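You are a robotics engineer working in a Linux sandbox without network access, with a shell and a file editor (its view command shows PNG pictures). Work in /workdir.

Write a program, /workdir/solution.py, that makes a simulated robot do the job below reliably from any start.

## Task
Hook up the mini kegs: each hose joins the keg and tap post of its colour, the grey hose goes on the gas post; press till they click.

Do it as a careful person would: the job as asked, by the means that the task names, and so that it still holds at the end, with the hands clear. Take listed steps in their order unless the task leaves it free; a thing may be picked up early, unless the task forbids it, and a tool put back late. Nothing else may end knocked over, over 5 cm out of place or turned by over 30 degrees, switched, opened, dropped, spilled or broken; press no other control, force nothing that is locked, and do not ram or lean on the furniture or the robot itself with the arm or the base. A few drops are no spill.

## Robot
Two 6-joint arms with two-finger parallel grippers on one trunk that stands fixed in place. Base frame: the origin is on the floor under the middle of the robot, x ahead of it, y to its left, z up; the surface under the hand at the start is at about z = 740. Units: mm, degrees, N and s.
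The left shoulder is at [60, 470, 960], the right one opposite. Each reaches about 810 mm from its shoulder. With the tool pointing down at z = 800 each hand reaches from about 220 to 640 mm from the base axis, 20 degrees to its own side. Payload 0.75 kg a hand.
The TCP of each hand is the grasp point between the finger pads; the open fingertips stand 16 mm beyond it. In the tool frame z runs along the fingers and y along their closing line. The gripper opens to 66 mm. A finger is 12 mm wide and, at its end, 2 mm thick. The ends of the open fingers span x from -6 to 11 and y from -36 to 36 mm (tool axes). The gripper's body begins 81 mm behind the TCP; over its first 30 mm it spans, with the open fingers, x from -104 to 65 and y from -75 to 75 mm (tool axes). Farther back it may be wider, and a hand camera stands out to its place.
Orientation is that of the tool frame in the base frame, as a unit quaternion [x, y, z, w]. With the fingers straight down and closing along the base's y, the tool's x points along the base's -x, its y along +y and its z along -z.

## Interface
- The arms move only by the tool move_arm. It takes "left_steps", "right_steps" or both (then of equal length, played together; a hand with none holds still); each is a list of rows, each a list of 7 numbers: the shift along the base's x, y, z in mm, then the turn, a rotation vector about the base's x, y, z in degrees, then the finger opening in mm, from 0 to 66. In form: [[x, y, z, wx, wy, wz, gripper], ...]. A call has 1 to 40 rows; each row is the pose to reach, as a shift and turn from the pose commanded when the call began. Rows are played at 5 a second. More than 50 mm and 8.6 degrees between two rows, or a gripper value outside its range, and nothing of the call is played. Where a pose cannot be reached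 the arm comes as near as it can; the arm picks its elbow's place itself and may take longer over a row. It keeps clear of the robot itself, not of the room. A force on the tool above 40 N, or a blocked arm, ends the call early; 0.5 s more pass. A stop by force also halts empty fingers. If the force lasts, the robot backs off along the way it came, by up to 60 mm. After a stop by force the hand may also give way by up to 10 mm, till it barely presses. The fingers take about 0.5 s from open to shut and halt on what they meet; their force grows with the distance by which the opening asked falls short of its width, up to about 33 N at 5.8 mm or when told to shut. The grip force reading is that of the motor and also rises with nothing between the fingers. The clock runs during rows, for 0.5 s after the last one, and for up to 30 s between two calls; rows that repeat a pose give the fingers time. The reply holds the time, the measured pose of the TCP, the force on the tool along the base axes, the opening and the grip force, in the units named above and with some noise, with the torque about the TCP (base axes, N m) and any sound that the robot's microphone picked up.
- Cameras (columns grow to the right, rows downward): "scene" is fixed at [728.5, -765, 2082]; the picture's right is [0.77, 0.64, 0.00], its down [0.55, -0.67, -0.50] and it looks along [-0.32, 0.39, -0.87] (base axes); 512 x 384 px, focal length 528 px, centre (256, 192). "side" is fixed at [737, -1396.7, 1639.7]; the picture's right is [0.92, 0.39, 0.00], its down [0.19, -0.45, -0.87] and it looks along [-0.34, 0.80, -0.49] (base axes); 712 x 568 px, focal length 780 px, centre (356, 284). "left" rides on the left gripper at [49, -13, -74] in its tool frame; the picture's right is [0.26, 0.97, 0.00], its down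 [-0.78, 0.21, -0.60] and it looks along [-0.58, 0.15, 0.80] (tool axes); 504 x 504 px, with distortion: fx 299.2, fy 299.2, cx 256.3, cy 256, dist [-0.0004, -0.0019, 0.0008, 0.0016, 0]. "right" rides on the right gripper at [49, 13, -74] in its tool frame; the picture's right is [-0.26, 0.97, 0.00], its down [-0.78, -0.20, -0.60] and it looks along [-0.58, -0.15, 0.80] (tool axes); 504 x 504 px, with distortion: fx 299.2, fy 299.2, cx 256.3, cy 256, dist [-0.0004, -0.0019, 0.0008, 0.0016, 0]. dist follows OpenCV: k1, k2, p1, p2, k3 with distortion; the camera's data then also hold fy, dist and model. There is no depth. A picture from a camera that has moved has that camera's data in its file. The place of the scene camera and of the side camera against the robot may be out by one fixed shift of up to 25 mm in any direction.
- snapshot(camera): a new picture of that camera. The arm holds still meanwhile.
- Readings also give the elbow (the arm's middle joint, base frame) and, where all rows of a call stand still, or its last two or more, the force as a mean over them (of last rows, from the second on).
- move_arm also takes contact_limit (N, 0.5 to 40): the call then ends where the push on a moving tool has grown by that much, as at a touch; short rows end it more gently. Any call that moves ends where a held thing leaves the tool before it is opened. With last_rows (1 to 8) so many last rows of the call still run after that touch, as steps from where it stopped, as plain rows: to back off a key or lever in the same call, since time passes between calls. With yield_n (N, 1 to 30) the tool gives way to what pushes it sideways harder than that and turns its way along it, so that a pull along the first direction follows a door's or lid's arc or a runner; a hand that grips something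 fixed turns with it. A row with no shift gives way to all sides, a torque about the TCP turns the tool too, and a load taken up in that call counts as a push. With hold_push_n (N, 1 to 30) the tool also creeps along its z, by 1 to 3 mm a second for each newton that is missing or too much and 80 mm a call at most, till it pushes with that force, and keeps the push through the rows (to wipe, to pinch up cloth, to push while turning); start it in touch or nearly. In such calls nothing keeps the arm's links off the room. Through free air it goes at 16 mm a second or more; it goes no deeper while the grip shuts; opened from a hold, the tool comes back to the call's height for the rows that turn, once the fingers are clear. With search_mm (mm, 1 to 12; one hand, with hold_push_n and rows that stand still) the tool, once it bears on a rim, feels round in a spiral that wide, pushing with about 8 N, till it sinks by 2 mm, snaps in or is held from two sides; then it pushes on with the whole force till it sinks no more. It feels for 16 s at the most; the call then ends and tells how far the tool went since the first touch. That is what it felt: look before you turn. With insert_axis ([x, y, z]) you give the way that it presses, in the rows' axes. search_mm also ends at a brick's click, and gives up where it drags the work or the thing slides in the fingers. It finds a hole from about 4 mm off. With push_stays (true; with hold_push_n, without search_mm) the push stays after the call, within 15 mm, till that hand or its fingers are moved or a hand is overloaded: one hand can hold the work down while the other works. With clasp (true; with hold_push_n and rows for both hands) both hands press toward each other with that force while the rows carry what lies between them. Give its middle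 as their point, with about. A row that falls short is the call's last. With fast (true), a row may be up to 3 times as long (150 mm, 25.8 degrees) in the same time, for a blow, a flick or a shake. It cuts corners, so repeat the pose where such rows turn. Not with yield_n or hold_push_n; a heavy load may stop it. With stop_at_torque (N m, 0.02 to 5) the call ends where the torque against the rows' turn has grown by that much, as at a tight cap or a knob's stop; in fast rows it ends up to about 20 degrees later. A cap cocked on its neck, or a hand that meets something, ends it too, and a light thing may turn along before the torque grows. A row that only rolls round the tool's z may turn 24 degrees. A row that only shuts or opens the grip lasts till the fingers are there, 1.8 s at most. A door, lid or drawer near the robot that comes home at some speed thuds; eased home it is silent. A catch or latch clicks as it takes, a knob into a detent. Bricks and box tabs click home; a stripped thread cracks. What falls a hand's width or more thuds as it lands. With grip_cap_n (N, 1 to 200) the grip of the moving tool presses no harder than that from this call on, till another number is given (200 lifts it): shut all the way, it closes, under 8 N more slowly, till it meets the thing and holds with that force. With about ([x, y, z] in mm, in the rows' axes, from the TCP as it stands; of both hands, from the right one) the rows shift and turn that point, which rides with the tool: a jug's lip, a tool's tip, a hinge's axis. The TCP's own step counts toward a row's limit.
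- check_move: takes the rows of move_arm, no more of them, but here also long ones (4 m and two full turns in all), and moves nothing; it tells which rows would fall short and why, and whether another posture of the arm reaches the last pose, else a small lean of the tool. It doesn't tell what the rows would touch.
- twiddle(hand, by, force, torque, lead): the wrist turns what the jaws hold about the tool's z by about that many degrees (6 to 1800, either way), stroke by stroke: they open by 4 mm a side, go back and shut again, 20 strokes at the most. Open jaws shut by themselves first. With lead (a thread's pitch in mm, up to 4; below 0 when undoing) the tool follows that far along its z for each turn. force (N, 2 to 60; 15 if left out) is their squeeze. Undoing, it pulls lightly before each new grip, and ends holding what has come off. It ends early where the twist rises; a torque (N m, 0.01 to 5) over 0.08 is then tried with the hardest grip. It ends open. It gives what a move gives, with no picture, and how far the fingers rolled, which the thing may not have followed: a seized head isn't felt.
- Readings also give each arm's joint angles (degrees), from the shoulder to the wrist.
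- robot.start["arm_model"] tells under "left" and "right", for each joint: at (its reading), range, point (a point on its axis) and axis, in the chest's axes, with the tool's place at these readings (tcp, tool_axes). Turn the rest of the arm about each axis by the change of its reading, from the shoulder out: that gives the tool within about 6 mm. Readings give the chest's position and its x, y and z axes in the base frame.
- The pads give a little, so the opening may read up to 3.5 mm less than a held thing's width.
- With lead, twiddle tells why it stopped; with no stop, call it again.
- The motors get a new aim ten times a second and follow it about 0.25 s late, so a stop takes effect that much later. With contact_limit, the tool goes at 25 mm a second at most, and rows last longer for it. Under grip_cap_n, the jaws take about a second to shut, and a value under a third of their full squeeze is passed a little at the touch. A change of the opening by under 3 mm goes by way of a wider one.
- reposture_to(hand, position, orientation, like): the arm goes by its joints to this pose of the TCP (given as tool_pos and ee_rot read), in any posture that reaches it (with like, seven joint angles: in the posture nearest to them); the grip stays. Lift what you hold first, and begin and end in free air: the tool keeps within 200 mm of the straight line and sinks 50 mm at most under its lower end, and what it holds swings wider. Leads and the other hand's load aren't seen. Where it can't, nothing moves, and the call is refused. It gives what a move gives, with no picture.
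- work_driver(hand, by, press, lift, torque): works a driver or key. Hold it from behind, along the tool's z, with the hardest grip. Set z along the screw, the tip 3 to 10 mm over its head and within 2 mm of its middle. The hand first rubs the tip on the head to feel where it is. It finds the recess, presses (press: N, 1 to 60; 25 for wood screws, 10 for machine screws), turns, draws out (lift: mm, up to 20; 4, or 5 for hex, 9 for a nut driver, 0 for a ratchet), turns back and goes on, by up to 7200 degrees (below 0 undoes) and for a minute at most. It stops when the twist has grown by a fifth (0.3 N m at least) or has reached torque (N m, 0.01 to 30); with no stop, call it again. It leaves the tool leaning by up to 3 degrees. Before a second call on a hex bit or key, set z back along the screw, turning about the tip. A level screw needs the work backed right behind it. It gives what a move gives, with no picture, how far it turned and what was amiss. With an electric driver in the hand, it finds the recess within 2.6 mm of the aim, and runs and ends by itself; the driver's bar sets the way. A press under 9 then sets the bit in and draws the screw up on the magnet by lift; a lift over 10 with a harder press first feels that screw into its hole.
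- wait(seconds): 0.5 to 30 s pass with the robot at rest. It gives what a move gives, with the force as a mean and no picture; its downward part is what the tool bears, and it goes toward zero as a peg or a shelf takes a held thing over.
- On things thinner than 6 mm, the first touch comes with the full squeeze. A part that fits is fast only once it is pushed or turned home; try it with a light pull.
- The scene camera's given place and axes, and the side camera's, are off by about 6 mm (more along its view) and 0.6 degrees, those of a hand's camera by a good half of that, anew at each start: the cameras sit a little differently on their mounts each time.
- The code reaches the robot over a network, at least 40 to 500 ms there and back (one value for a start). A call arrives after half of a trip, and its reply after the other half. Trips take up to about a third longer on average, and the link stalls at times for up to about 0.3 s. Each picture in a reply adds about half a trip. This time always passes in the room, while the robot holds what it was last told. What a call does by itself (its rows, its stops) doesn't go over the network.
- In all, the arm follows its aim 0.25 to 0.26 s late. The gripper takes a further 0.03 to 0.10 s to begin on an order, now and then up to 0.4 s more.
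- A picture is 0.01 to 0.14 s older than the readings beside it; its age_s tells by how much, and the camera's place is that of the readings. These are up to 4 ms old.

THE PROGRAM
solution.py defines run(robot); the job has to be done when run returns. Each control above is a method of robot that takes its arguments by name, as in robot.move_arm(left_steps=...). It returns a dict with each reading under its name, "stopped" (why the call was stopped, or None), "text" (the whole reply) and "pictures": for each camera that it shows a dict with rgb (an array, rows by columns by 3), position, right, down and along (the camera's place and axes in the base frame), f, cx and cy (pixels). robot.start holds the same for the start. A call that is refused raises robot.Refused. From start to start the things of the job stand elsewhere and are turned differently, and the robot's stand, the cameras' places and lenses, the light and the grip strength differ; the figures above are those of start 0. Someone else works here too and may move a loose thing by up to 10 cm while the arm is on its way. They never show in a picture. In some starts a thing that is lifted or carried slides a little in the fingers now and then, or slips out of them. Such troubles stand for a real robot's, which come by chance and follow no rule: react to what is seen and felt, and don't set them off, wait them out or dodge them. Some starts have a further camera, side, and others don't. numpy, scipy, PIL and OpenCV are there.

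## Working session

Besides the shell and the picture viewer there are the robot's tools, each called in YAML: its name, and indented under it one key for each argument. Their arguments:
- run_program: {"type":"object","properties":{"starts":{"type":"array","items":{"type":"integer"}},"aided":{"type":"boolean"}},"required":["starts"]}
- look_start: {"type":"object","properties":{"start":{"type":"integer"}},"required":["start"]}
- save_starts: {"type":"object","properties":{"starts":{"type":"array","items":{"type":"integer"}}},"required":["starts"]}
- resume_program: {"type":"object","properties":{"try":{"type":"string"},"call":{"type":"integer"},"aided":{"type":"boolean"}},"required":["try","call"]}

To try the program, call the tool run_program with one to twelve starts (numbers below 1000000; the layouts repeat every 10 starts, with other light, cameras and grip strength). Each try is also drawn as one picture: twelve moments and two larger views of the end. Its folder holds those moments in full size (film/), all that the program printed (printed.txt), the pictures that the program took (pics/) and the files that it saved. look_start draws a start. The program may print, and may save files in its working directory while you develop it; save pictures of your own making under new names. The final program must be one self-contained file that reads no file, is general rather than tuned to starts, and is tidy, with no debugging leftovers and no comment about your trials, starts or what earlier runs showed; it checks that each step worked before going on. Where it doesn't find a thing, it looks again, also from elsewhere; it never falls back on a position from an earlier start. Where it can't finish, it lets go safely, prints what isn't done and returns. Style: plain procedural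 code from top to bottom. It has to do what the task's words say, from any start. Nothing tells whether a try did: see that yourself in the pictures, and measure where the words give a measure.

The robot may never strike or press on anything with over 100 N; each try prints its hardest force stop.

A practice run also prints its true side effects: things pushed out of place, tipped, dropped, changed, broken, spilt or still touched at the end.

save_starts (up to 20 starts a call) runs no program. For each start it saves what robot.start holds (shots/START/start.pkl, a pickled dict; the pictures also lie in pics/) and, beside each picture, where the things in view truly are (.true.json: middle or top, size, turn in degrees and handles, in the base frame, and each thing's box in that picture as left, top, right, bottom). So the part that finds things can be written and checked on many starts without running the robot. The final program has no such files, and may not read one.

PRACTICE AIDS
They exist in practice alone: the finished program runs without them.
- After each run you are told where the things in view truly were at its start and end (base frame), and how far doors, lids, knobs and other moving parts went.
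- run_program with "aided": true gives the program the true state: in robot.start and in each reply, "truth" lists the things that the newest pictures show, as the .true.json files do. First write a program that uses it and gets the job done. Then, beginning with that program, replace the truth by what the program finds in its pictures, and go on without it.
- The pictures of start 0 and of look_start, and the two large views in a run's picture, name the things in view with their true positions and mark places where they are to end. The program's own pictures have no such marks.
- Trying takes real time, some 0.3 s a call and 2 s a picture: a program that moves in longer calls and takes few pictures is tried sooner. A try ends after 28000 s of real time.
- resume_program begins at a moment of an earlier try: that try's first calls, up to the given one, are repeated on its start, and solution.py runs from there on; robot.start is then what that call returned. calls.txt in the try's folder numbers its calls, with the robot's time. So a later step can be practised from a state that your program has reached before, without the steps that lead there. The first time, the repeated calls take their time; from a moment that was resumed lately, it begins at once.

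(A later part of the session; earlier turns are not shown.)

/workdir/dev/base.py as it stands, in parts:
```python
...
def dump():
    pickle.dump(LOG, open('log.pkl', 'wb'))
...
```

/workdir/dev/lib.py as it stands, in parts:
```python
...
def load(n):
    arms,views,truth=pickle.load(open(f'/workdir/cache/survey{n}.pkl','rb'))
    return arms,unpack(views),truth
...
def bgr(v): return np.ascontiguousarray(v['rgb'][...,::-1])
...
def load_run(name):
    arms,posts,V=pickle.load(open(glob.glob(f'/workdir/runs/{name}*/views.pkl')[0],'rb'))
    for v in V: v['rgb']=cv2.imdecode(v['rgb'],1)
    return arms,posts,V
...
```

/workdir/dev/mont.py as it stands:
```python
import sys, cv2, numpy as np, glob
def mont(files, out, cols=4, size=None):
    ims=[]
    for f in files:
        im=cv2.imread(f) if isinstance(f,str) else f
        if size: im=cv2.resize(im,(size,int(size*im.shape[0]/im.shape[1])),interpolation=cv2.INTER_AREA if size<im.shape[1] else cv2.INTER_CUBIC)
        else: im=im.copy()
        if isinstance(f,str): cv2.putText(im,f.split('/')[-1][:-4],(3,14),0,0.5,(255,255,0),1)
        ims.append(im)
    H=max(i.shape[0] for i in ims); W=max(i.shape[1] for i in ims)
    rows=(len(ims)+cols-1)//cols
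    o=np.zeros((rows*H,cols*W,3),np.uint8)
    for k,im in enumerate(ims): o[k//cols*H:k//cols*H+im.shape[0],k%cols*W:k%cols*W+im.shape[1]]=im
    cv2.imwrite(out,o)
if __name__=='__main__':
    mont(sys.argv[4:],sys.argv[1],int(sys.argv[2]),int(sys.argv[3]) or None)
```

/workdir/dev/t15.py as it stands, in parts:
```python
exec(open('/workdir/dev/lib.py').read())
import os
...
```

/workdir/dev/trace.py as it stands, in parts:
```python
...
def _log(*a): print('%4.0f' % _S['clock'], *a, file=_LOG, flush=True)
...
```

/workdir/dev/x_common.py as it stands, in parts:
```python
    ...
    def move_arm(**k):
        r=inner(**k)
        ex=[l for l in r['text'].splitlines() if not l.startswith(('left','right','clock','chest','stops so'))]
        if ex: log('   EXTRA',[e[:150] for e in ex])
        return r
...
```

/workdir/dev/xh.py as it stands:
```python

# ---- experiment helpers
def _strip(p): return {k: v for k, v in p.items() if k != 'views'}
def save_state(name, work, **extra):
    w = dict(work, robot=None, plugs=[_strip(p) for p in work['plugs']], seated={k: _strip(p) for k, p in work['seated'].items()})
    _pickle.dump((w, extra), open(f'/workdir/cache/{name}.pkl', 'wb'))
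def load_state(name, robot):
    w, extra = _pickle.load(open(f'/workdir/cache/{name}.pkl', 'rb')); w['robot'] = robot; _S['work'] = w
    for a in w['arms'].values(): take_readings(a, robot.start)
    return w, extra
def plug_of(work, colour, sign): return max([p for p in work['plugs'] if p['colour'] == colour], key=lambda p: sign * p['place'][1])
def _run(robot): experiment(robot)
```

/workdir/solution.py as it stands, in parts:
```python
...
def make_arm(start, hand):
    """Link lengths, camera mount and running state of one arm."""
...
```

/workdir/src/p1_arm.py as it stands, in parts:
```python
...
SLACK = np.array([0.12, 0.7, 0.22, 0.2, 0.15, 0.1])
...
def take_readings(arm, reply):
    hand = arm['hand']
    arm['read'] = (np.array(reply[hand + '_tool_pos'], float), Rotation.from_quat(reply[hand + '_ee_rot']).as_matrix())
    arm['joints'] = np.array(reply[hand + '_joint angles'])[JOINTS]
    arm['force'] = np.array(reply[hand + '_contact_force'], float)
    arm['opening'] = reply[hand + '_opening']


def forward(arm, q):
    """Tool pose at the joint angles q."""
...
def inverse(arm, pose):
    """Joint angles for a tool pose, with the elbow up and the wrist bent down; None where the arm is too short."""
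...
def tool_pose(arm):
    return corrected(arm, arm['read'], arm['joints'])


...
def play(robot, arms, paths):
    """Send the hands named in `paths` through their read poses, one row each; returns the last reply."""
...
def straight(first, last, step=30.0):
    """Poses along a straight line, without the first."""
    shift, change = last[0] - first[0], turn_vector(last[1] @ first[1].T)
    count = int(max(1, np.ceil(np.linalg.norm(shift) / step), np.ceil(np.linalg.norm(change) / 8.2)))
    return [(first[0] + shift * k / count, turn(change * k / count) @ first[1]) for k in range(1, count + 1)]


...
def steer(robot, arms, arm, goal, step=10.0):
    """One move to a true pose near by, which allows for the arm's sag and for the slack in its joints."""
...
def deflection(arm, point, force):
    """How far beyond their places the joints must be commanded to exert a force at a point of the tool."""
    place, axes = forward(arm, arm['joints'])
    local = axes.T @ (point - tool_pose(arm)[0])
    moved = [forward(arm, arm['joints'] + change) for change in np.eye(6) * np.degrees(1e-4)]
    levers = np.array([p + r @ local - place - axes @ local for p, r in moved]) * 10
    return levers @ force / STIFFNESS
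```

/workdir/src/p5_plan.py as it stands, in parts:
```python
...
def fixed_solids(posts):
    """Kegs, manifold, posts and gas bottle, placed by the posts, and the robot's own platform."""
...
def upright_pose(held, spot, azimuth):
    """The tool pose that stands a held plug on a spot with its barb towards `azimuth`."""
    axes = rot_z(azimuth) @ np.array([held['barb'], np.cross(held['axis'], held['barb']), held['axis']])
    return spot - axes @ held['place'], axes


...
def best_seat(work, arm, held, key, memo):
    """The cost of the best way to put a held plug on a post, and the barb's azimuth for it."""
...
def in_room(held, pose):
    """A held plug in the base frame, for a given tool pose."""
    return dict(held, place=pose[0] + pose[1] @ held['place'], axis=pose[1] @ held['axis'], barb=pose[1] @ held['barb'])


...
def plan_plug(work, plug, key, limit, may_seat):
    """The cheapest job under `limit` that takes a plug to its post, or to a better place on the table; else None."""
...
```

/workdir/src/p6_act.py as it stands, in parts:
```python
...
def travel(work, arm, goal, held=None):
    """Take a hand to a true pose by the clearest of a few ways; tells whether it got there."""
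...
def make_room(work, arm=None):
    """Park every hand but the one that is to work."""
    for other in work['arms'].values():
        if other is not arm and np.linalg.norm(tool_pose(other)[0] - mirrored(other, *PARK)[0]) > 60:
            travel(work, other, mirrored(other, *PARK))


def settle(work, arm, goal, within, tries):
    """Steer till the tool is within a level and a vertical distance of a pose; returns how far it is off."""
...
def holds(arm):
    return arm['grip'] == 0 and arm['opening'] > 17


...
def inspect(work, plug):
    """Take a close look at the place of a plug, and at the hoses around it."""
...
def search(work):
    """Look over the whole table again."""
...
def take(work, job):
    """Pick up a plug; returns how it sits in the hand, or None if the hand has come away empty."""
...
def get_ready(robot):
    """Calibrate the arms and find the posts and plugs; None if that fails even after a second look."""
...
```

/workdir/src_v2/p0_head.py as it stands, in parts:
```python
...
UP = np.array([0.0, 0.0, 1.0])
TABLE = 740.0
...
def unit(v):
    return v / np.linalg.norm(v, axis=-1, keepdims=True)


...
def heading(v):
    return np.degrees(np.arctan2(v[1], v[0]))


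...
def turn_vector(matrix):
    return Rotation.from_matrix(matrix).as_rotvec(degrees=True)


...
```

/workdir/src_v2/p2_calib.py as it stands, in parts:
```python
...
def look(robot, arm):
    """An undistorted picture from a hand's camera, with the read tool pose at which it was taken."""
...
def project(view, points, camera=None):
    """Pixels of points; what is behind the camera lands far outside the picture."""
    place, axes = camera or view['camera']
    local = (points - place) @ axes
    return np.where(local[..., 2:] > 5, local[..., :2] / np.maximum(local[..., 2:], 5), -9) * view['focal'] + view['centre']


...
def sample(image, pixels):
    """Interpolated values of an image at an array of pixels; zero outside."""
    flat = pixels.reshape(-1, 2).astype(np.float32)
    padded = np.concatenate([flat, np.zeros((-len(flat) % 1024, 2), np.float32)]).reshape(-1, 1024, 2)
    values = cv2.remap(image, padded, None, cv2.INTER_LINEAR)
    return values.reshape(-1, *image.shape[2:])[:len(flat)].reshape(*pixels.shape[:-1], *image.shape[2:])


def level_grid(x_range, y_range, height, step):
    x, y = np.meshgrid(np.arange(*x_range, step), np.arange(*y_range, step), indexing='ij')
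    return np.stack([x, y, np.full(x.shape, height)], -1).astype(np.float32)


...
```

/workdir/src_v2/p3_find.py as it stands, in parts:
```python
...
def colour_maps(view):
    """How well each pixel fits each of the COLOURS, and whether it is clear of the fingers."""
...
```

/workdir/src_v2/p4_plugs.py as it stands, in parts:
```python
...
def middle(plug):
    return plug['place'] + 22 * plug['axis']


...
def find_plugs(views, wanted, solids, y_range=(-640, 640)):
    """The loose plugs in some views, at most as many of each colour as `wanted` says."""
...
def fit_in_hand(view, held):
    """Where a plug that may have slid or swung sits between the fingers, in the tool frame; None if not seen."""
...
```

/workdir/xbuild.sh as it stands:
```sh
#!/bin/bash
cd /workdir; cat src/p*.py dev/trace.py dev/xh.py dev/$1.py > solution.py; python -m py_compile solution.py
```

View /workdir/v/a.png

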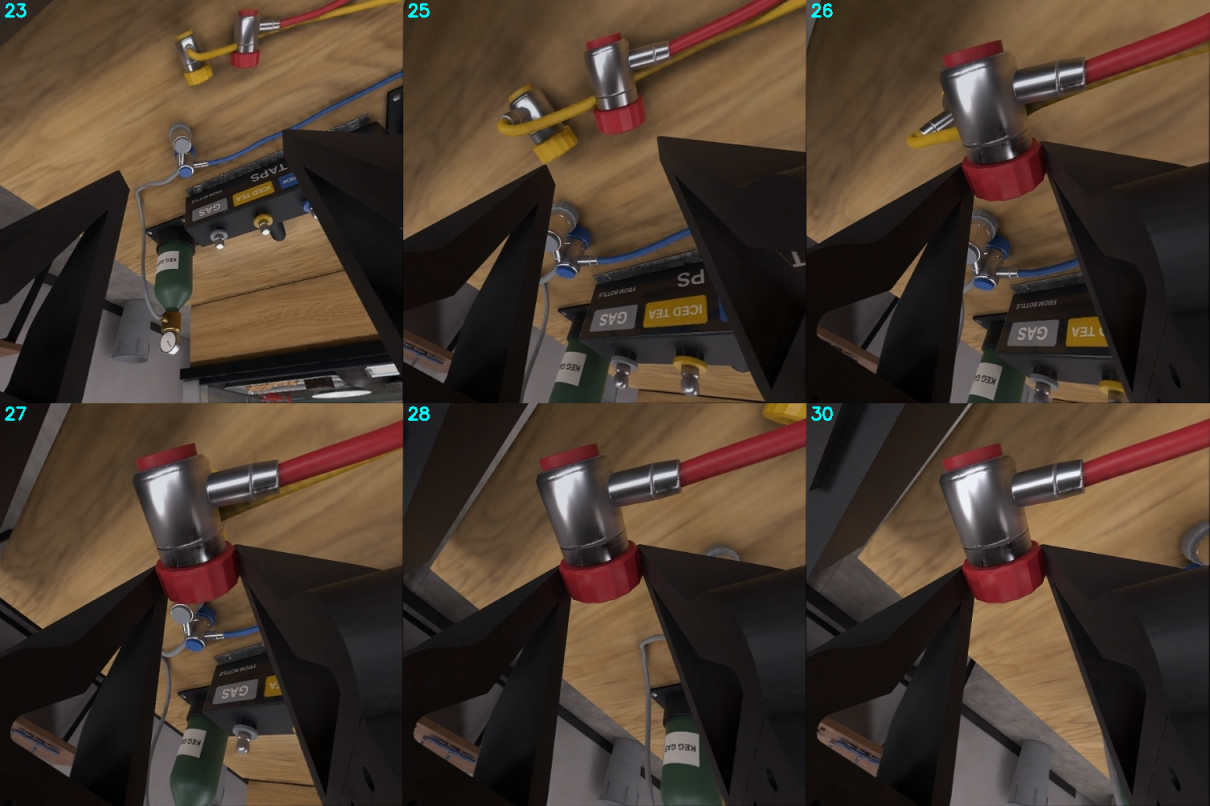

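```bash
cd /workdir; for s in 121 122 124 125; do echo == $s; awk '/JOB.*grey/{p=1} p' runs/021_start$s/dbg.txt | tac | awk '{print} /JOB.*grey.*, .., /{c++} c>=1 && /JOB/ && ++k>=3 {exit}' | tac | grep -E "refit|hand|post|PRESS" | tail -14 | cut -c1-120; done; grep -E "hand|post|PRESS" runs/021_start121/dbg.txt | awk '$1>400 && $1<445' | cut -c1-120
```

```text
== 121
 441   post [-1.1  0.5  0.9] q1.00
 458   PRESS False [-0.3 -1.1 12.9]3 [ 1.8 -0.8  3.1]13 [ 2.1 -0.8  2.7]24 [ 1.8 -1.   2.3]31 [ 2.1 -0.8  1.8]32 [ 1.8 -
 460   hand #67 open23.0 pad[-5.3  0.4 22.1] lean23 roll-1.9 q0.87
 460   post [-1.1  0.5  1. ] q1.00
 477   PRESS False [-0.6 -0.3 11.5]3 [ 1.3 -0.8  3.3]14 [ 1.5 -0.7  1.5]22 [ 1.6 -0.8  1.1]30 [ 1.6 -1.   0.7]30 [ 1.2 -
 479   hand #68 open23.0 pad[-6.3  0.6 21. ] lean24 roll-2.1 q0.87
 479   post [-1.2  0.6  0.8] q1.00
 498   PRESS False [-1.4 -1.3 12.7]2 [ 1.7 -0.9  3.5]14 [ 1.6 -1.1  2.3]21 [ 1.6 -1.2  1.9]28 [ 1.6 -0.9  1.2]34 [ 1.3 -
 502   hand #69 open23.1 pad[-7.1  0.6 20.5] lean24 roll-2.0 q0.90
 527   refit #73 [ 0.3 -0.7  0.4] q0.69
 534   hand #74 open22.9 pad[-0.6  0.4 22.2] lean1 roll-0.1 q0.75
 538   hand #75 open22.9 pad[-0.6  0.9 22.2] lean1 roll-0.5 q0.77
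 538   post [-0.4  0.5  0.2] q0.72
 551   PRESS True [ 2.1 -0.2  3.7]16 [ 1.4 -0.4 -2.7]17 n7
== 122
 529   PRESS True [-1.2  0.6 -1.5]19 [-1.3  0.8 -5.2]20 n8
 557   refit #63 [-0.   0.1 -0.2] q0.79
 566   hand #64 open23.3 pad[ 0.6 -0.  23.2] lean14 roll1.2 q0.71
 571   hand #65 open23.3 pad[ 0.9 -0.4 23.1] lean14 roll1.9 q0.81
 571   post [-0.  -0.1  0.4] q0.65
 587   PRESS True [-0.5  0.4  0.3]18 [-0.6  0.  -3.3]20 n9
 612   refit #69 [ 0.4 -0.3  0.3] q0.83
 620   hand #70 open23.5 pad[-3.5 -1.9 25.4] lean2 roll2.1 q0.67
 627   hand #71 open23.5 pad[ 0.3  0.5 18.7] lean-6 roll1.1 q0.91
 627   post [-1.5  0.1  0.6] q1.00
 643   PRESS False [ 2.9  0.2 17.8]6 [ 6.3 -1.9 10.1]27 [ 6.7 -2.1  9.7]29 [ 6.5 -2.2  9.8]25 n10
 647   hand #72 open23.5 pad[ 0.9  0.4 17.5] lean-2 roll0.5 q0.77
 647   post [-1.5 -0.   0.3] q1.00
 664   PRESS True [ 2.7 -0.8  8.7]26 [-0.  -0.2  0.3]20 n10
== 124
 526     ! ['right'] row 4 (right hand): the held thing left the tool None [382.5  64.1 808.7] 0.2
 563   refit #75 [-1.5  0.6 -0.3] q1.00
 573   hand #76 open28.8 pad[-0.3 -0.3  6.9] lean90 roll0.3 q1.00
 584   hand #77 open28.8 pad[-0.5 -0.4  7. ] lean90 roll0.4 q1.00
 584   post [0. 0. 0.] q0.00
 596   PRESS True [ 1.5 -0.3  4.1]14 [ 1.5 -0.7 -0.9]16 n7
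 621   refit #81 [-0.4  0.5  0.7] q0.79
 628   hand #82 open23.0 pad[-0.2  0.5 22.5] lean-1 roll0.6 q0.72
 631   hand #83 open23.0 pad[ 1.8  0.8 17.2] lean-4 roll0.2 q0.93
 631   post [0.6 0.2 0.2] q0.70
 644   PRESS False [-0.4  0.5 15.3]7 [ 3.7 -0.5 10.1]26 [ 3.6 -0.5  9.4]35 [ 3.2 -0.5  9.2]29 n10
 648   hand #84 open23.2 pad[ 1.5  1.  16.4] lean-3 roll-0.1 q0.72
 648   post [ 0.5 -0.1  0.2] q0.73
 660   PRESS True [1.  0.5 7.5]23 [0.5 0.7 2. ]26 n8
== 125
 729   refit #117 [ 2.  -1.  -0.1] q0.54
 735   hand #118 open23.1 pad[-3.9 -0.8 25.8] lean22 roll0.1 q0.84
 742   hand #119 open23.3 pad[-3.3 -1.1 28.4] lean19 roll0.1 q0.89
 742   post [ 2.  -0.   1.1] q1.00
 762   PRESS False [ 1.9  0.9 15.1]3 [ 3.1 -1.6  1.6]12 [ 2.5 -1.4 -3.3]18 [ 1.1 -1.2 -8. ]24 [ 0.8 -1.2 -8.9]30 [ 0.9 -
 763     ! ['right'] row 5 (right hand):  40 N  None [ 526.3 -380.7  859.6] 23.2
 821   refit #140 [ 2.1 -1.6  0.1] q0.47
 880   refit #161 [ 2.1 -0.4  0. ] q0.64
 889   hand #162 open23.3 pad[ 0.1  0.7 22.2] lean0 roll-0.4 q0.82
 892     ! ['right'] row 8 (right hand): the held thing left the tool None [ 481.2 -425.5  881.1] 0.2
 412   hand #64 open23.1 pad[-3.5  0.9 23.9] lean24 roll-2.6 q0.86
 422   hand #65 open23.1 pad[-3.6  0.9 24. ] lean24 roll-2.8 q0.90
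 422   post [-1.   0.4  0.7] q1.00
 439   PRESS False [-1.3 -0.1 12. ]4 [ 1.2 -0.5  3.3]13 [ 0.5 -0.5  0.4]20 [ 0.6 -0.5 -0.1]27 [ 1.  -0.4 -0.4]33 [ 0.7 -
 441   hand #66 open23.0 pad[-5.   0.5 21.4] lean25 roll-1.9 q0.90
 441   post [-1.1  0.5  0.9] q1.00
```

```bash
cd /workdir; cat > dev/t24.py <<'E'
exec(open('/workdir/dev/lib.py').read())
ims=[]
for spec in sys.argv[1:]:
    run,ns=spec.split(':'); arms,posts,V=load_run(run if '_' in run else '021_start'+run)
    for n in map(int,ns.split(',')):
        im=bgr(V[n])[70:370,110:410].copy(); im=cv2.resize(im,(375,375),interpolation=cv2.INTER_CUBIC); cv2.putText(im,f'{run[-3:]} #{n}',(5,20),0,.7,(255,255,0),2); ims.append(im)
mont(ims,'v/a.png',4,375)
E
python dev/t24.py 122:70,71,72 124:83 125:119,66,67,68 121:65,66 126:37,38
```

```text
(no output)
```

View /workdir/v/a.png

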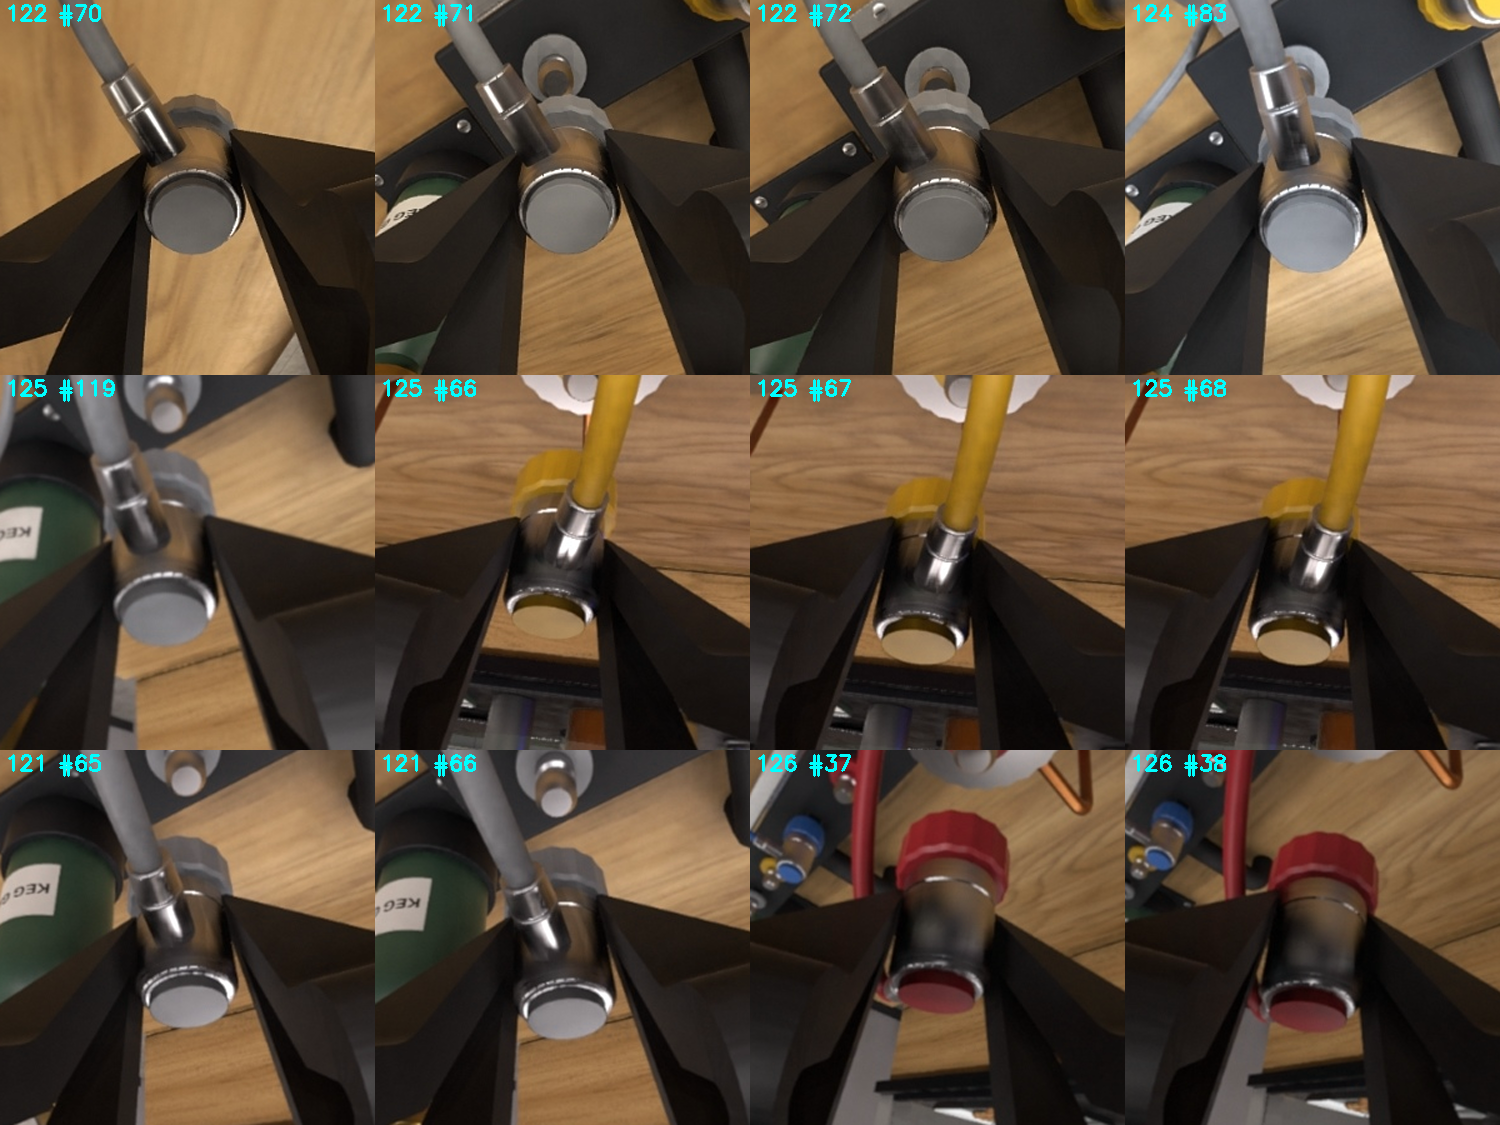

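```bash
cd /workdir; grep -l "hold_push_n" dev/*.py runs/*/solution.py | head -20; grep -h "hold_push_n" dev/*.py runs/*/solution.py | sort | uniq -c | cut -c1-220; python - <<'E'
import pickle
s=pickle.load(open('/workdir/shots/129/start.pkl','rb'))
print(s['arm_model']['left']['range'])
exec(open('/workdir/dev/lib.py').read())
a=make_arm(s,'left'); print({k:a[k] for k in ('upper','fore','tool','crank','sign','shoulder')})
E
```

```text
[[-175.0, 175.0], [-104.0, 70.0], [0.0, 0.0], [2.0, 178.0], [-175.0, 175.0], [-105.0, 126.0], [-175.0, 175.0]]
{'upper': np.float64(305.81384860728593), 'fore': np.float64(300.03074842422404), 'tool': np.float64(199.7282904347804), 'crank': np.float64(11.233891134946857), 'sign': np.float64(-1.0), 'shoulder': array([ 60.1, 470.1, 960.1])}
```

```bash
cd /workdir; cat > dev/x4.py <<'E'
def _st(arm, pose, r): return '%s%s F%s %s' % (tool_pose(arm)[0] - pose[0], turn_vector(tool_pose(arm)[1] @ pose[1].T), arm['force'], r.get('heard') or '') + (' STOP ' + str(r['stopped'])[:60] if r['stopped'] else '')
def s_fixed(work, arm, pose, post):
    steer(work['robot'], work['arms'], arm, (pose[0] + 11 * UP, pose[1]), 5.0)
    height = tool_pose(arm)[0][2] - pose[0][2]
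    base = inverse(arm, (arm['command'][0] - min(height, 16) * UP, arm['command'][1]))
    for force in (0, 8, 15, 21, 27, 33):
        r = play(work['robot'], work['arms'], {arm['hand']: straight(arm['command'], forward(arm, base + deflection(arm, post + 10 * UP, -force * UP)), 9.0)})
        _log('     ', force, _st(arm, pose, r))
        if arm['clicked'] or r['stopped'] or np.linalg.norm(arm['force']) > 32: break
def s_follow(work, arm, pose, post):
    steer(work['robot'], work['arms'], arm, (pose[0] + 20 * UP, pose[1]), 5.0)
    sag = inverse(arm, arm['command']) - inverse(arm, arm['read']) - arm['slack']
    steer(work['robot'], work['arms'], arm, (pose[0] + 8 * UP, pose[1]), 5.0)
    r = steer(work['robot'], work['arms'], arm, (tool_pose(arm)[0] * [1, 1, 0] + (pose[0][2] + 1) * UP, tool_pose(arm)[1]), 5.0)
    _log('     ', 0, _st(arm, pose, r))
    for force in (7, 12, 17, 22, 26, 30):
        bend = deflection(arm, post + 10 * UP, -force * UP)
        goal = inverse(arm, arm['read']) + sag + bend + np.clip(bend * 3, -SLACK, SLACK)
        r = play(work['robot'], work['arms'], {arm['hand']: straight(arm['command'], forward(arm, goal), 9.0)})
        _log('     ', force, _st(arm, pose, r))
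        if arm['clicked'] or r['stopped'] or np.linalg.norm(arm['force']) > 32: break
def builtin(**k):
    def s(work, arm, pose, post):
        steer(work['robot'], work['arms'], arm, (pose[0] + 8 * UP, pose[1]), 5.0)
        for force in (15, 22):
            t = _S['clock']
            try: r = work['robot'].move_arm(**{arm['hand'] + '_steps': [[0, 0, 0, 0, 0, 0, 0]] * 12}, hold_push_n=force, insert_axis=[0, 0, -1], **k)
            except work['robot'].Refused as e: _log('refused', e); return
            take_readings(arm, r); _S['clock'] = r['clock']
            _log('     ', force, _st(arm, pose, r), [l for l in r['text'].split('\n') if not l.startswith(('left_', 'right_', 'clock', 'chest'))])
            arm['clicked'] |= 'snap' in str(r.get('heard'))
            if arm['clicked'] or r['stopped']: break
        r = work['robot'].move_arm(**{arm['hand'] + '_steps': [[0, 0, 1, 0, 0, 0, 0]]}, contact_limit=40); take_readings(arm, r)
        _log('      after', _st(arm, pose, r))
        for k2 in range(3):
            if np.linalg.norm(arm['force']) < 9: break
            r = work['robot'].move_arm(**{arm['hand'] + '_steps': [[0, 0, 10, 0, 0, 0, 0]]}); take_readings(arm, r)
        arm['command'] = arm['read']
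    return s
def experiment(robot):
    work = get_ready(robot)
    key = ('keg', 'red'); post = work['posts'][key]
    inspect(work, plug_of(work, 'red', 1))
    job = plan_plug(work, plug_of(work, 'red', 1), key, 60, True); arm = job['arm']
    _log(job['grasp']); make_room(work, arm)
    held = take(work, job); work['plugs'] = [p for p in work['plugs'] if p is not job['plug']]
    radial = unit((post - arm['shoulder']) * [1, 1, 0])
    for off in (0, -3, 3):
        for name, s in (('follow', s_follow), ('yield', builtin(yield_n=2)), ('fixed', s_fixed)) + ((('push', builtin()),) if off == 0 else ()):
            if not holds(arm): return
            pose = upright_pose(held, post, best_seat(work, arm, held, key, {})[1])
            travel(work, arm, (pose[0] + 58 * UP - 10 * unit(pose[1][:, 0] * [1, 1, 0]), pose[1]), held)
            view = look(robot, arm); held = fit_in_hand(view, held) or held
            pose = upright_pose(held, post + off * radial, heading(in_room(held, view['tool'])['barb']))
            settle(work, arm, (pose[0] + 28 * UP, pose[1]), (1.0, 4), 5)
            _log('TRIAL', name, off); arm['clicked'] = False
            s(work, arm, pose, post)
            for k in range(6):
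                here = tool_pose(arm)
                if here[0][2] > pose[0][2] + 25: break
                steer(robot, work['arms'], arm, (here[0] + 20 * UP, here[1]))
E
./xbuild.sh x4
```

```text
(no output)
```

run_program:
  starts: [126]
  aided: true

```text
start 126: the program ran to its end; ended at 143 s after 83 calls; force stops 0; side effects: none; picture: runs/023_start126/film.png
truly, at the start (base frame, mm): yellow hose middle [293.0, 33.0, 754.0]; yellow hose plug middle [305.0, 286.0, 762.0], turned -137.0 degrees; yellow hose plug middle [354.0, -250.0, 762.0], turned -97.0 degrees; red hose middle [398.0, 120.0, 750.0]; red hose plug middle [413.0, 376.0, 762.0], turned 120.0 degrees; red hose plug middle [418.0, -134.0, 762.0], turned -40.0 degrees; blue hose middle [415.0, 36.0, 761.0]; blue hose plug middle [425.0, 285.0, 762.0], turned -149.0 degrees; blue hose plug middle [426.0, -273.0, 763.0], turned 165.0 degrees; grey gas hose middle [407.0, -320.0, 846.0]; grey hose plug middle [297.0, -253.0, 763.0], turned -96.0 degrees
truly, at the end (base frame, mm): yellow hose middle [293.0, 33.0, 754.0]; yellow hose plug middle [305.0, 286.0, 762.0], turned -137.0 degrees; yellow hose plug middle [354.0, -250.0, 762.0], turned -97.0 degrees; red hose middle [440.0, 47.0, 809.0]; red hose plug middle [536.0, 54.0, 941.0], turned 1.0 degrees; red hose plug middle [419.0, -131.0, 763.0], turned -66.0 degrees; blue hose middle [434.0, 36.0, 764.0]; blue hose plug middle [459.0, 288.0, 761.0], turned -112.0 degrees; blue hose plug middle [428.0, -270.0, 763.0], turned 164.0 degrees; grey gas hose middle [407.0, -320.0, 846.0]; grey hose plug middle [297.0, -253.0, 763.0], turned -96.0 degrees
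```

```bash
cd /workdir; cut -c1-260 runs/023_start126/dbg.txt | tail -n +4
```

```text
  77 (25, 30, 15, 0)
  86   refit #23 [0.3 0.4 0.3] q0.97
  92   grip 23.2
 100   hand #24 open23.2 pad[ 1.5  0.2 25.1] lean30 roll-0.0 q0.81
 102 TRIAL follow 0
 106       0 [ 1.6 -1.   4.6][-0.6 -0.3  0.2] F[ 7.1 -2.6 10.1] 
 107       7 [ 1.5 -0.9  4.4][-0.7 -0.3  0.4] F[ 1.6 -1.   9.9] 
 108       12 [ 1.5 -0.5  3.8][-0.8 -0.3  0.3] F[-3.2  2.4 10.4] 
 109       17 [ 1.6 -0.5  3.4][-0.6 -0.4  0.1] F[-1.2  0.6 16. ] 
 110       22 [ 1.5 -0.2 -1. ][-0.4 -0.6 -0.3] F[11.4 -9.3 21.8] snap
 116     ! ['left'] None pop [ 530.7   76.8 1002.9] 22.8
 117   hand #25 open22.8 pad[-2.8  1.4 31.9] lean16 roll-2.9 q0.90
 117   settle off [ -3.3   8.9 -17.4] (1.0, 4)
 117 TRIAL yield 0
 120       15 [  0.1 -16.4  -0.1][-14.   -5.5   0.2] F[ 8.5 -6.2 12.2]  ["left joints allow a turn about the tool's z of: [130.0, -220.0]"]
 123       22 [ -0.1 -29.2 -11.5][-16.3  -8.4  -1.3] F[  8.9 -11.2  16.2]  ["left joints allow a turn about the tool's z of: [120.0, -220.0]"]
 123       after [ -0.6 -30.  -13.1][-16.2  -8.5  -1.6] F[ 2.1 -6.7 13.1] 
 128   travel FAILED [ 540.3   70.9 1018.7] [535.4  61.6 995.5]
 128   hand #26 open22.8 pad[-6.2  0.8 26.4] lean60 roll-1.6 q0.97
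 132 TRIAL fixed 0
 135       0 [ 1.7 -1.4  9.2][-1.1 -0.8  0.5] F[-0.2  2.   7.9] 
 136       8 [ 1.7 -1.4  4. ][-0.9 -0.8  0.5] F[ 0.4  0.5 12.2] 
 137       15 [ 2.1 -1.3  2.7][-0.9 -0.3  0.7] F[-7.1  4.5 16.6] 
 138       21 [ 2.1 -0.7 -2. ][-0.3 -0.5  0.6] F[-4.6  2.4 20. ] snap
 143     ! ['left'] row 3 (left hand): the held thing left the tool None [528.3  89.5 988.2] 0.2
 143 END real 174s pics 27 seated 0
```

```bash
cd /workdir; ls runs/021_start124/film runs/021_start123/film | tr '\n' ' '; python - <<'E'
exec(open('/workdir/dev/lib.py').read())
ims=[]
for r,ns in (('124',(59,60,61)),('123',(94,95,96)),('126',(63,64,65))):
    a,p,V=load_run('021_start'+r)
    for n in ns:
        im=bgr(V[n]).copy(); cv2.putText(im,f'{r} {n}',(5,20),0,.7,(255,255,0),2); ims.append(im)
mont(ims,'v/a.png',3,400)
E
```

```text
runs/021_start123/film: 00_0s.png 01_31s.png 02_100s.png 03_130s.png 04_177s.png 05_228s.png 06_303s.png 07_379s.png 08_472s.png 09_583s.png 10_768s.png 11_924s.png  runs/021_start124/film: 00_0s.png 01_36s.png 02_84s.png 03_118s.png 04_158s.png 05_208s.png 06_245s.png 07_308s.png 08_383s.png 09_484s.png 10_569s.png 11_667s.png 
```

View /workdir/v/a.png

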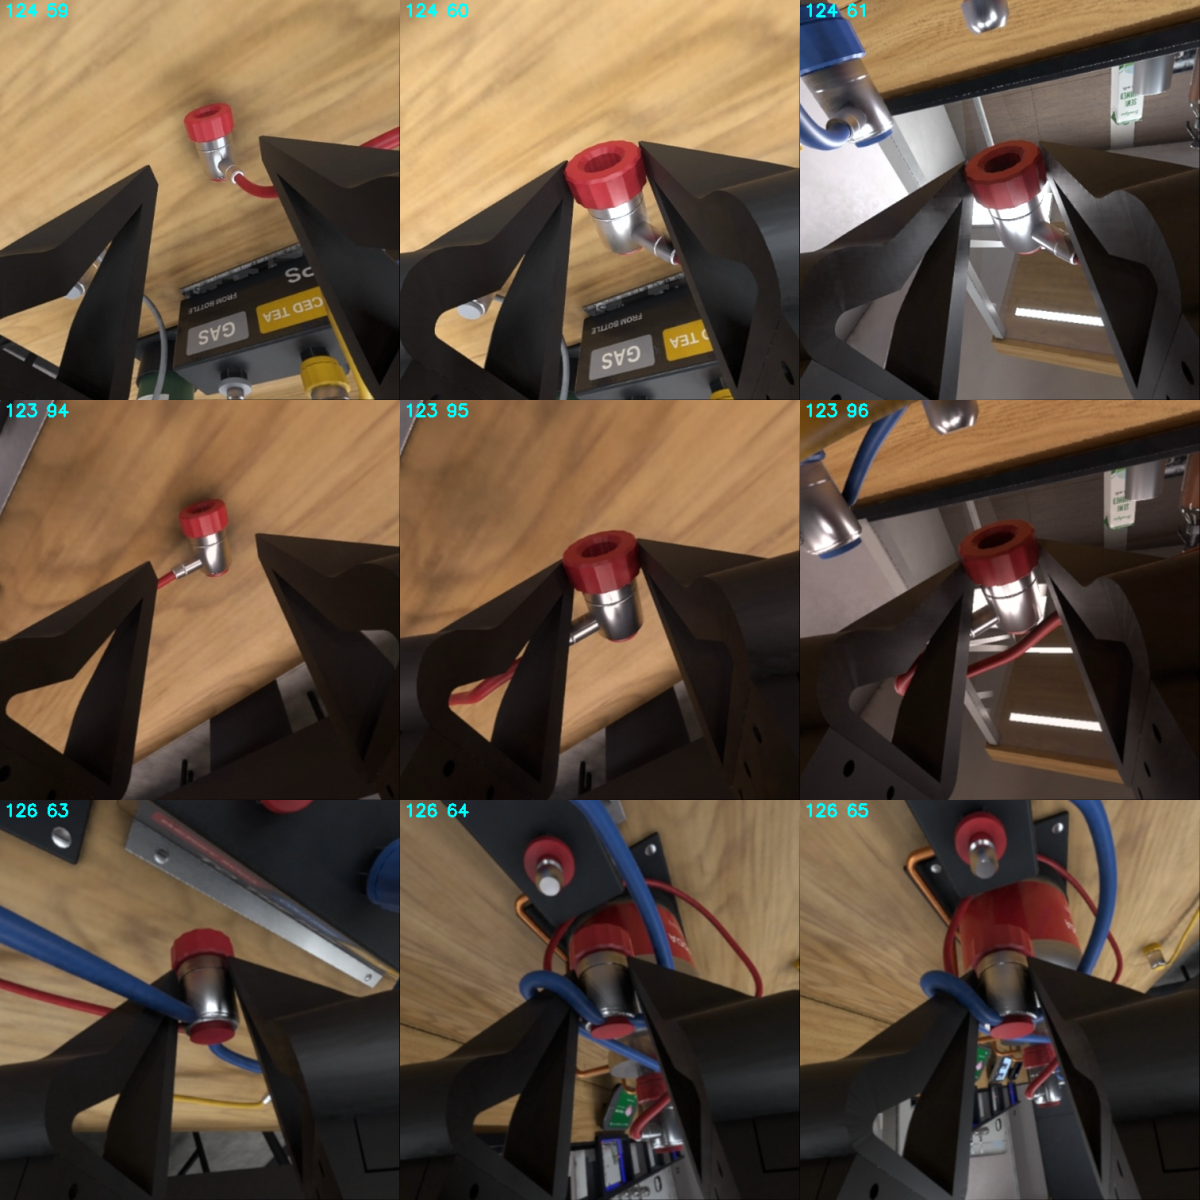

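```bash
cd /workdir; cat > dev/t25.py <<'E'
exec(open('/workdir/dev/lib.py').read())
ims=[]
for r in range(120,130):
    a,p,V=load_run('021_start%d'%r)
    if r==129: a,V,_=load(129)
    V=V[:20]
    g=level_grid((215,560),(-560,560),TABLE+6,1.45)[::-1,::-1]
    tot=0;W=1e-6
    for v in V:
        s=v['camera'][0]-g; d=np.linalg.norm(s,axis=-1); px=project(v,g)
        w=sample(colour_maps(v)[1],px)*(s[...,2]/d)**40
        tot=tot+sample(bgr(v),px)*w[...,None]; W=W+w
    im=(tot/W[...,None]).astype(np.uint8).copy(); cv2.putText(im,str(r),(5,20),0,.7,(255,255,0),2); ims.append(im)
cv2.imwrite('v/a.png',np.vstack([np.hstack(ims[i:i+2]) for i in range(0,10,2)]))
E
python dev/t25.py
```

```text
(no output)
```

View /workdir/v/a.png

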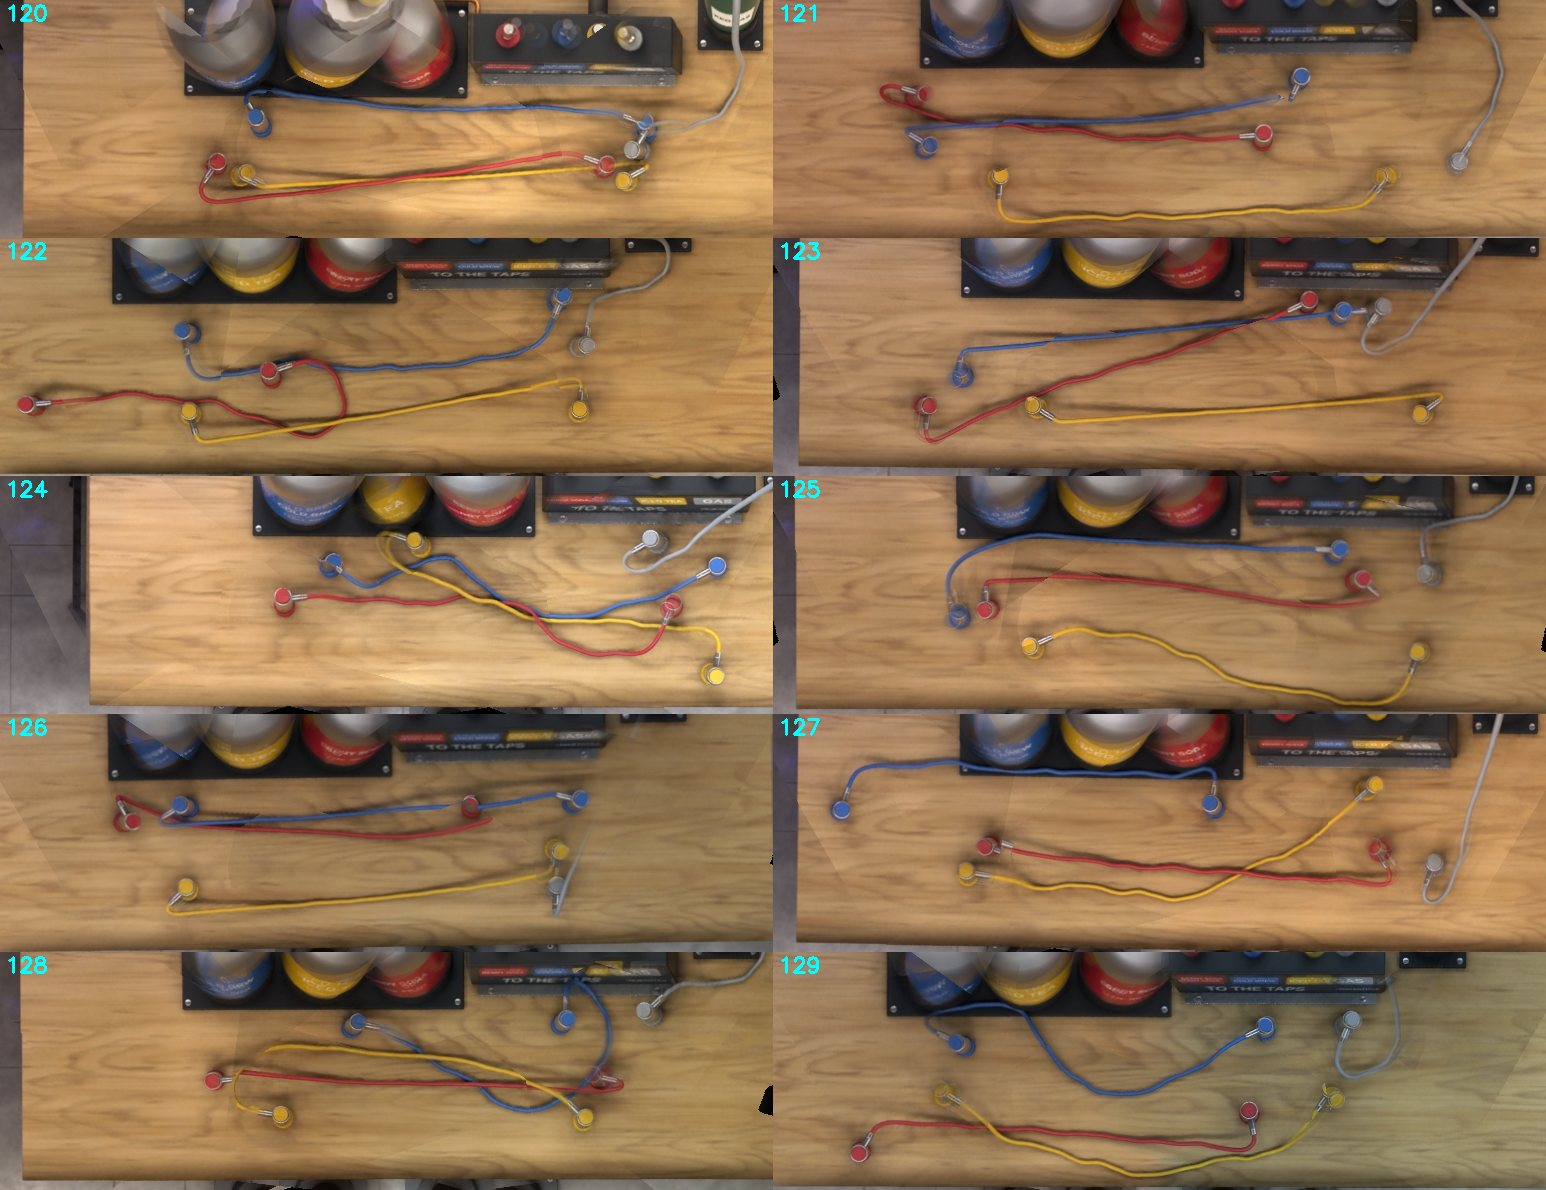

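```bash
cd /workdir; cat dev/t23.py; cat dev/t15.py; python - <<'E'
exec(open('/workdir/dev/lib.py').read())
a,p,V=load_run('021_start128'); print(V[20]['truth'][:6]); print([t['name'] for t in V[20]['truth']])
E
```

```text
exec(open('/workdir/dev/lib.py').read())
ims=[]
for run,ns,spot in [('016_start101',[38,39,40],(435,-177)),('016_start101',[58,59,60],(404,-165)),('016_start100',[162,163,164],(400,-311)),('016_start100',range(20),(340,-350)),('016_start103',range(20),(440,-250))]:
    arms,posts,V=load_run(run); W=[V[n] for n in ns]; spot=np.array([*spot,TABLE+22.]); S=fixed_solids(posts)
    pl=find_plugs(W,dict(red=1,yellow=1,blue=1,grey=1),S,(spot[1]-100,spot[1]+100)); W=seeing(W,spot)
    t=time.time(); P,C=find_hoses(W,spot-[100,100,20],spot+[100,100,110],np.concatenate([S,*[plug_solids(p)[1:] for p in pl]])); print(len(W),len(P),time.time()-t)
    ims.append(cloud(P,C,spot,plugs=pl))
cv2.imwrite('v/a.png',np.hstack(ims))
exec(open('/workdir/dev/lib.py').read())
import os
for n in map(int,sys.argv[1:]):
    arms,views,truth=load(n); f=f'cache/plugs{n}.pkl'
    if not os.path.exists(f):
        posts=find_posts(views); pl=find_plugs(views,dict(red=2,yellow=2,blue=2,grey=1),fixed_solids(posts))
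        pickle.dump((posts,[dict(p,views=[k for k,v in enumerate(views) if any(v is w for w in p['views'])]) for p in pl]),open(f,'wb'))
    posts,pl=pickle.load(open(f,'rb'))
    work=dict(arms=arms,posts=posts,fixed=fixed_solids(posts),seated={},failed=[],stood=[],plugs=[dict(p,views=[views[k] for k in p['views']]) for p in pl])
    out=[]; t=time.time()
    for step in range(12):
        if not work['plugs']: break
        job=choose_job(work)
        if job is None: out.append('STUCK'); break
        p=job['plug']; pose,held=grasp_pose(p,job['grasp']); key=job['key']
        s='%s%s/%s%.1f'%(key[1][0],key[0][0].upper(),job['arm']['hand'][0],job['cost'])
        if job['stand']:
            c,pose=best_stand(work,job['arm'],held,p,key,free_spots(work,p,key)); q=in_room(held,pose)
            out.append(s+' STAND(%d,%d)->(%d,%d)'%(*p['place'][:2],*q['place'][:2])); p.update(place=q['place'],axis=q['axis'],barb=q['barb']); work['stood'].append(key)
        else:
            c,az=best_seat(work,job['arm'],held,key,{})
            cov=sum(3*covering(work,p,work['plugs'],middle(o)) for o in work['plugs'] if o['colour']!=p['colour']); d=drag_cost(other_ends(work,p),posts[key])
            out.append(s+' b%.0f'%wrap(az)+(' COV%.1f'%cov)*int(cov>.3)+(' DRAG%.1f'%d)*int(d>.5))
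            work['plugs']=[q for q in work['plugs'] if q is not p]; work['seated'][key]=dict(p,place=posts[key],axis=UP,barb=towards(az))
    print(n,'%.0fs'%(time.time()-t),' | '.join(out))
[{'name': 'yellow hose', 'centre': [382.0, -1.0, 759.0], 'corners': [[327.0, -268.0, 772.0], [383.0, 192.0, 773.0], [325.0, 204.0, 775.0], [327.0, -268.0, 772.0]], 'top_z': 778.0}, {'name': 'yellow hose plug', 'centre': [312.0, 153.0, 762.0], 'size': [29.0, 38.0, 45.0], 'yaw': 171.0, 'tilt': 0, 'foot_top_z': [740.0, 785.0]}, {'name': 'yellow hose plug', 'centre': [310.0, -285.0, 762.0], 'size': [29.0, 38.0, 45.0], 'yaw': 136.0, 'tilt': 0, 'foot_top_z': [740.0, 785.0]}, {'name': 'red hose', 'centre': [360.0, -74.0, 753.0], 'corners': [[369.0, 216.0, 770.0], [369.0, 216.0, 770.0], [353.0, -349.0, 767.0], [357.0, -348.0, 773.0]], 'top_z': 773.0}, {'name': 'red hose plug', 'centre': [367.0, 241.0, 763.0], 'size': [29.0, 38.0, 45.0], 'yaw': 4.0, 'tilt': 5, 'foot_top_z': [739.0, 787.0]}, {'name': 'red hose plug', 'centre': [364.0, -317.0, 762.0], 'size': [29.0, 38.0, 45.0], 'yaw': -13.0, 'tilt': 0, 'foot_top_z': [740.0, 785.0]}]
['yellow hose', 'yellow hose plug', 'yellow hose plug', 'red hose', 'red hose plug', 'red hose plug', 'blue hose', 'blue hose plug', 'blue hose plug', 'grey gas hose', 'grey hose plug']
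```

```bash
cd /workdir; cat > dev/mk_insp.py <<'E'
exec(open('/workdir/dev/lib.py').read())
import re
out=[]
for r in range(120,129):
    arms,posts,V=load_run('021_start%d'%r); S=fixed_solids(posts); k=0
    L=open(f'runs/021_start{r}/dbg.txt').read().split('\n')
    for a,b in zip(L,L[1:]):
        m=re.search(r'stock [\d.]+s \[([\d, ]+)\]',a); j=re.search(r"JOB.*\('(\w+)', '(\w+)'\).*\[ *(-?\d+) +(-?\d+) +(-?\d+)\]",b)
        if m and j and k<11:
            ns=[int(x) for x in m.group(1).split(',')]; spot=np.array([float(x) for x in j.groups()[2:]]); k+=1
            pl=find_plugs([V[n] for n in ns],dict(red=2,yellow=2,blue=2,grey=1),S,(spot[1]-100,spot[1]+100))
            pl=sorted([dict(p,views=None) for p in pl if p['merit']>.18],key=lambda p:np.linalg.norm(middle(p)-spot)+50*(p['colour']!=j.group(2)))
            if pl and np.linalg.norm(middle(pl[0])-spot)<15: out.append((r,ns,pl))
    print(r,len(out),flush=True)
pickle.dump(out,open('cache/insp.pkl','wb'))
E
time python dev/mk_insp.py
```

```text
120 9
121 17
122 25
123 36
124 47
125 56
126 67
127 78
128 89
real	3m50.775s
user	3m44.896s
sys	0m3.095s
```

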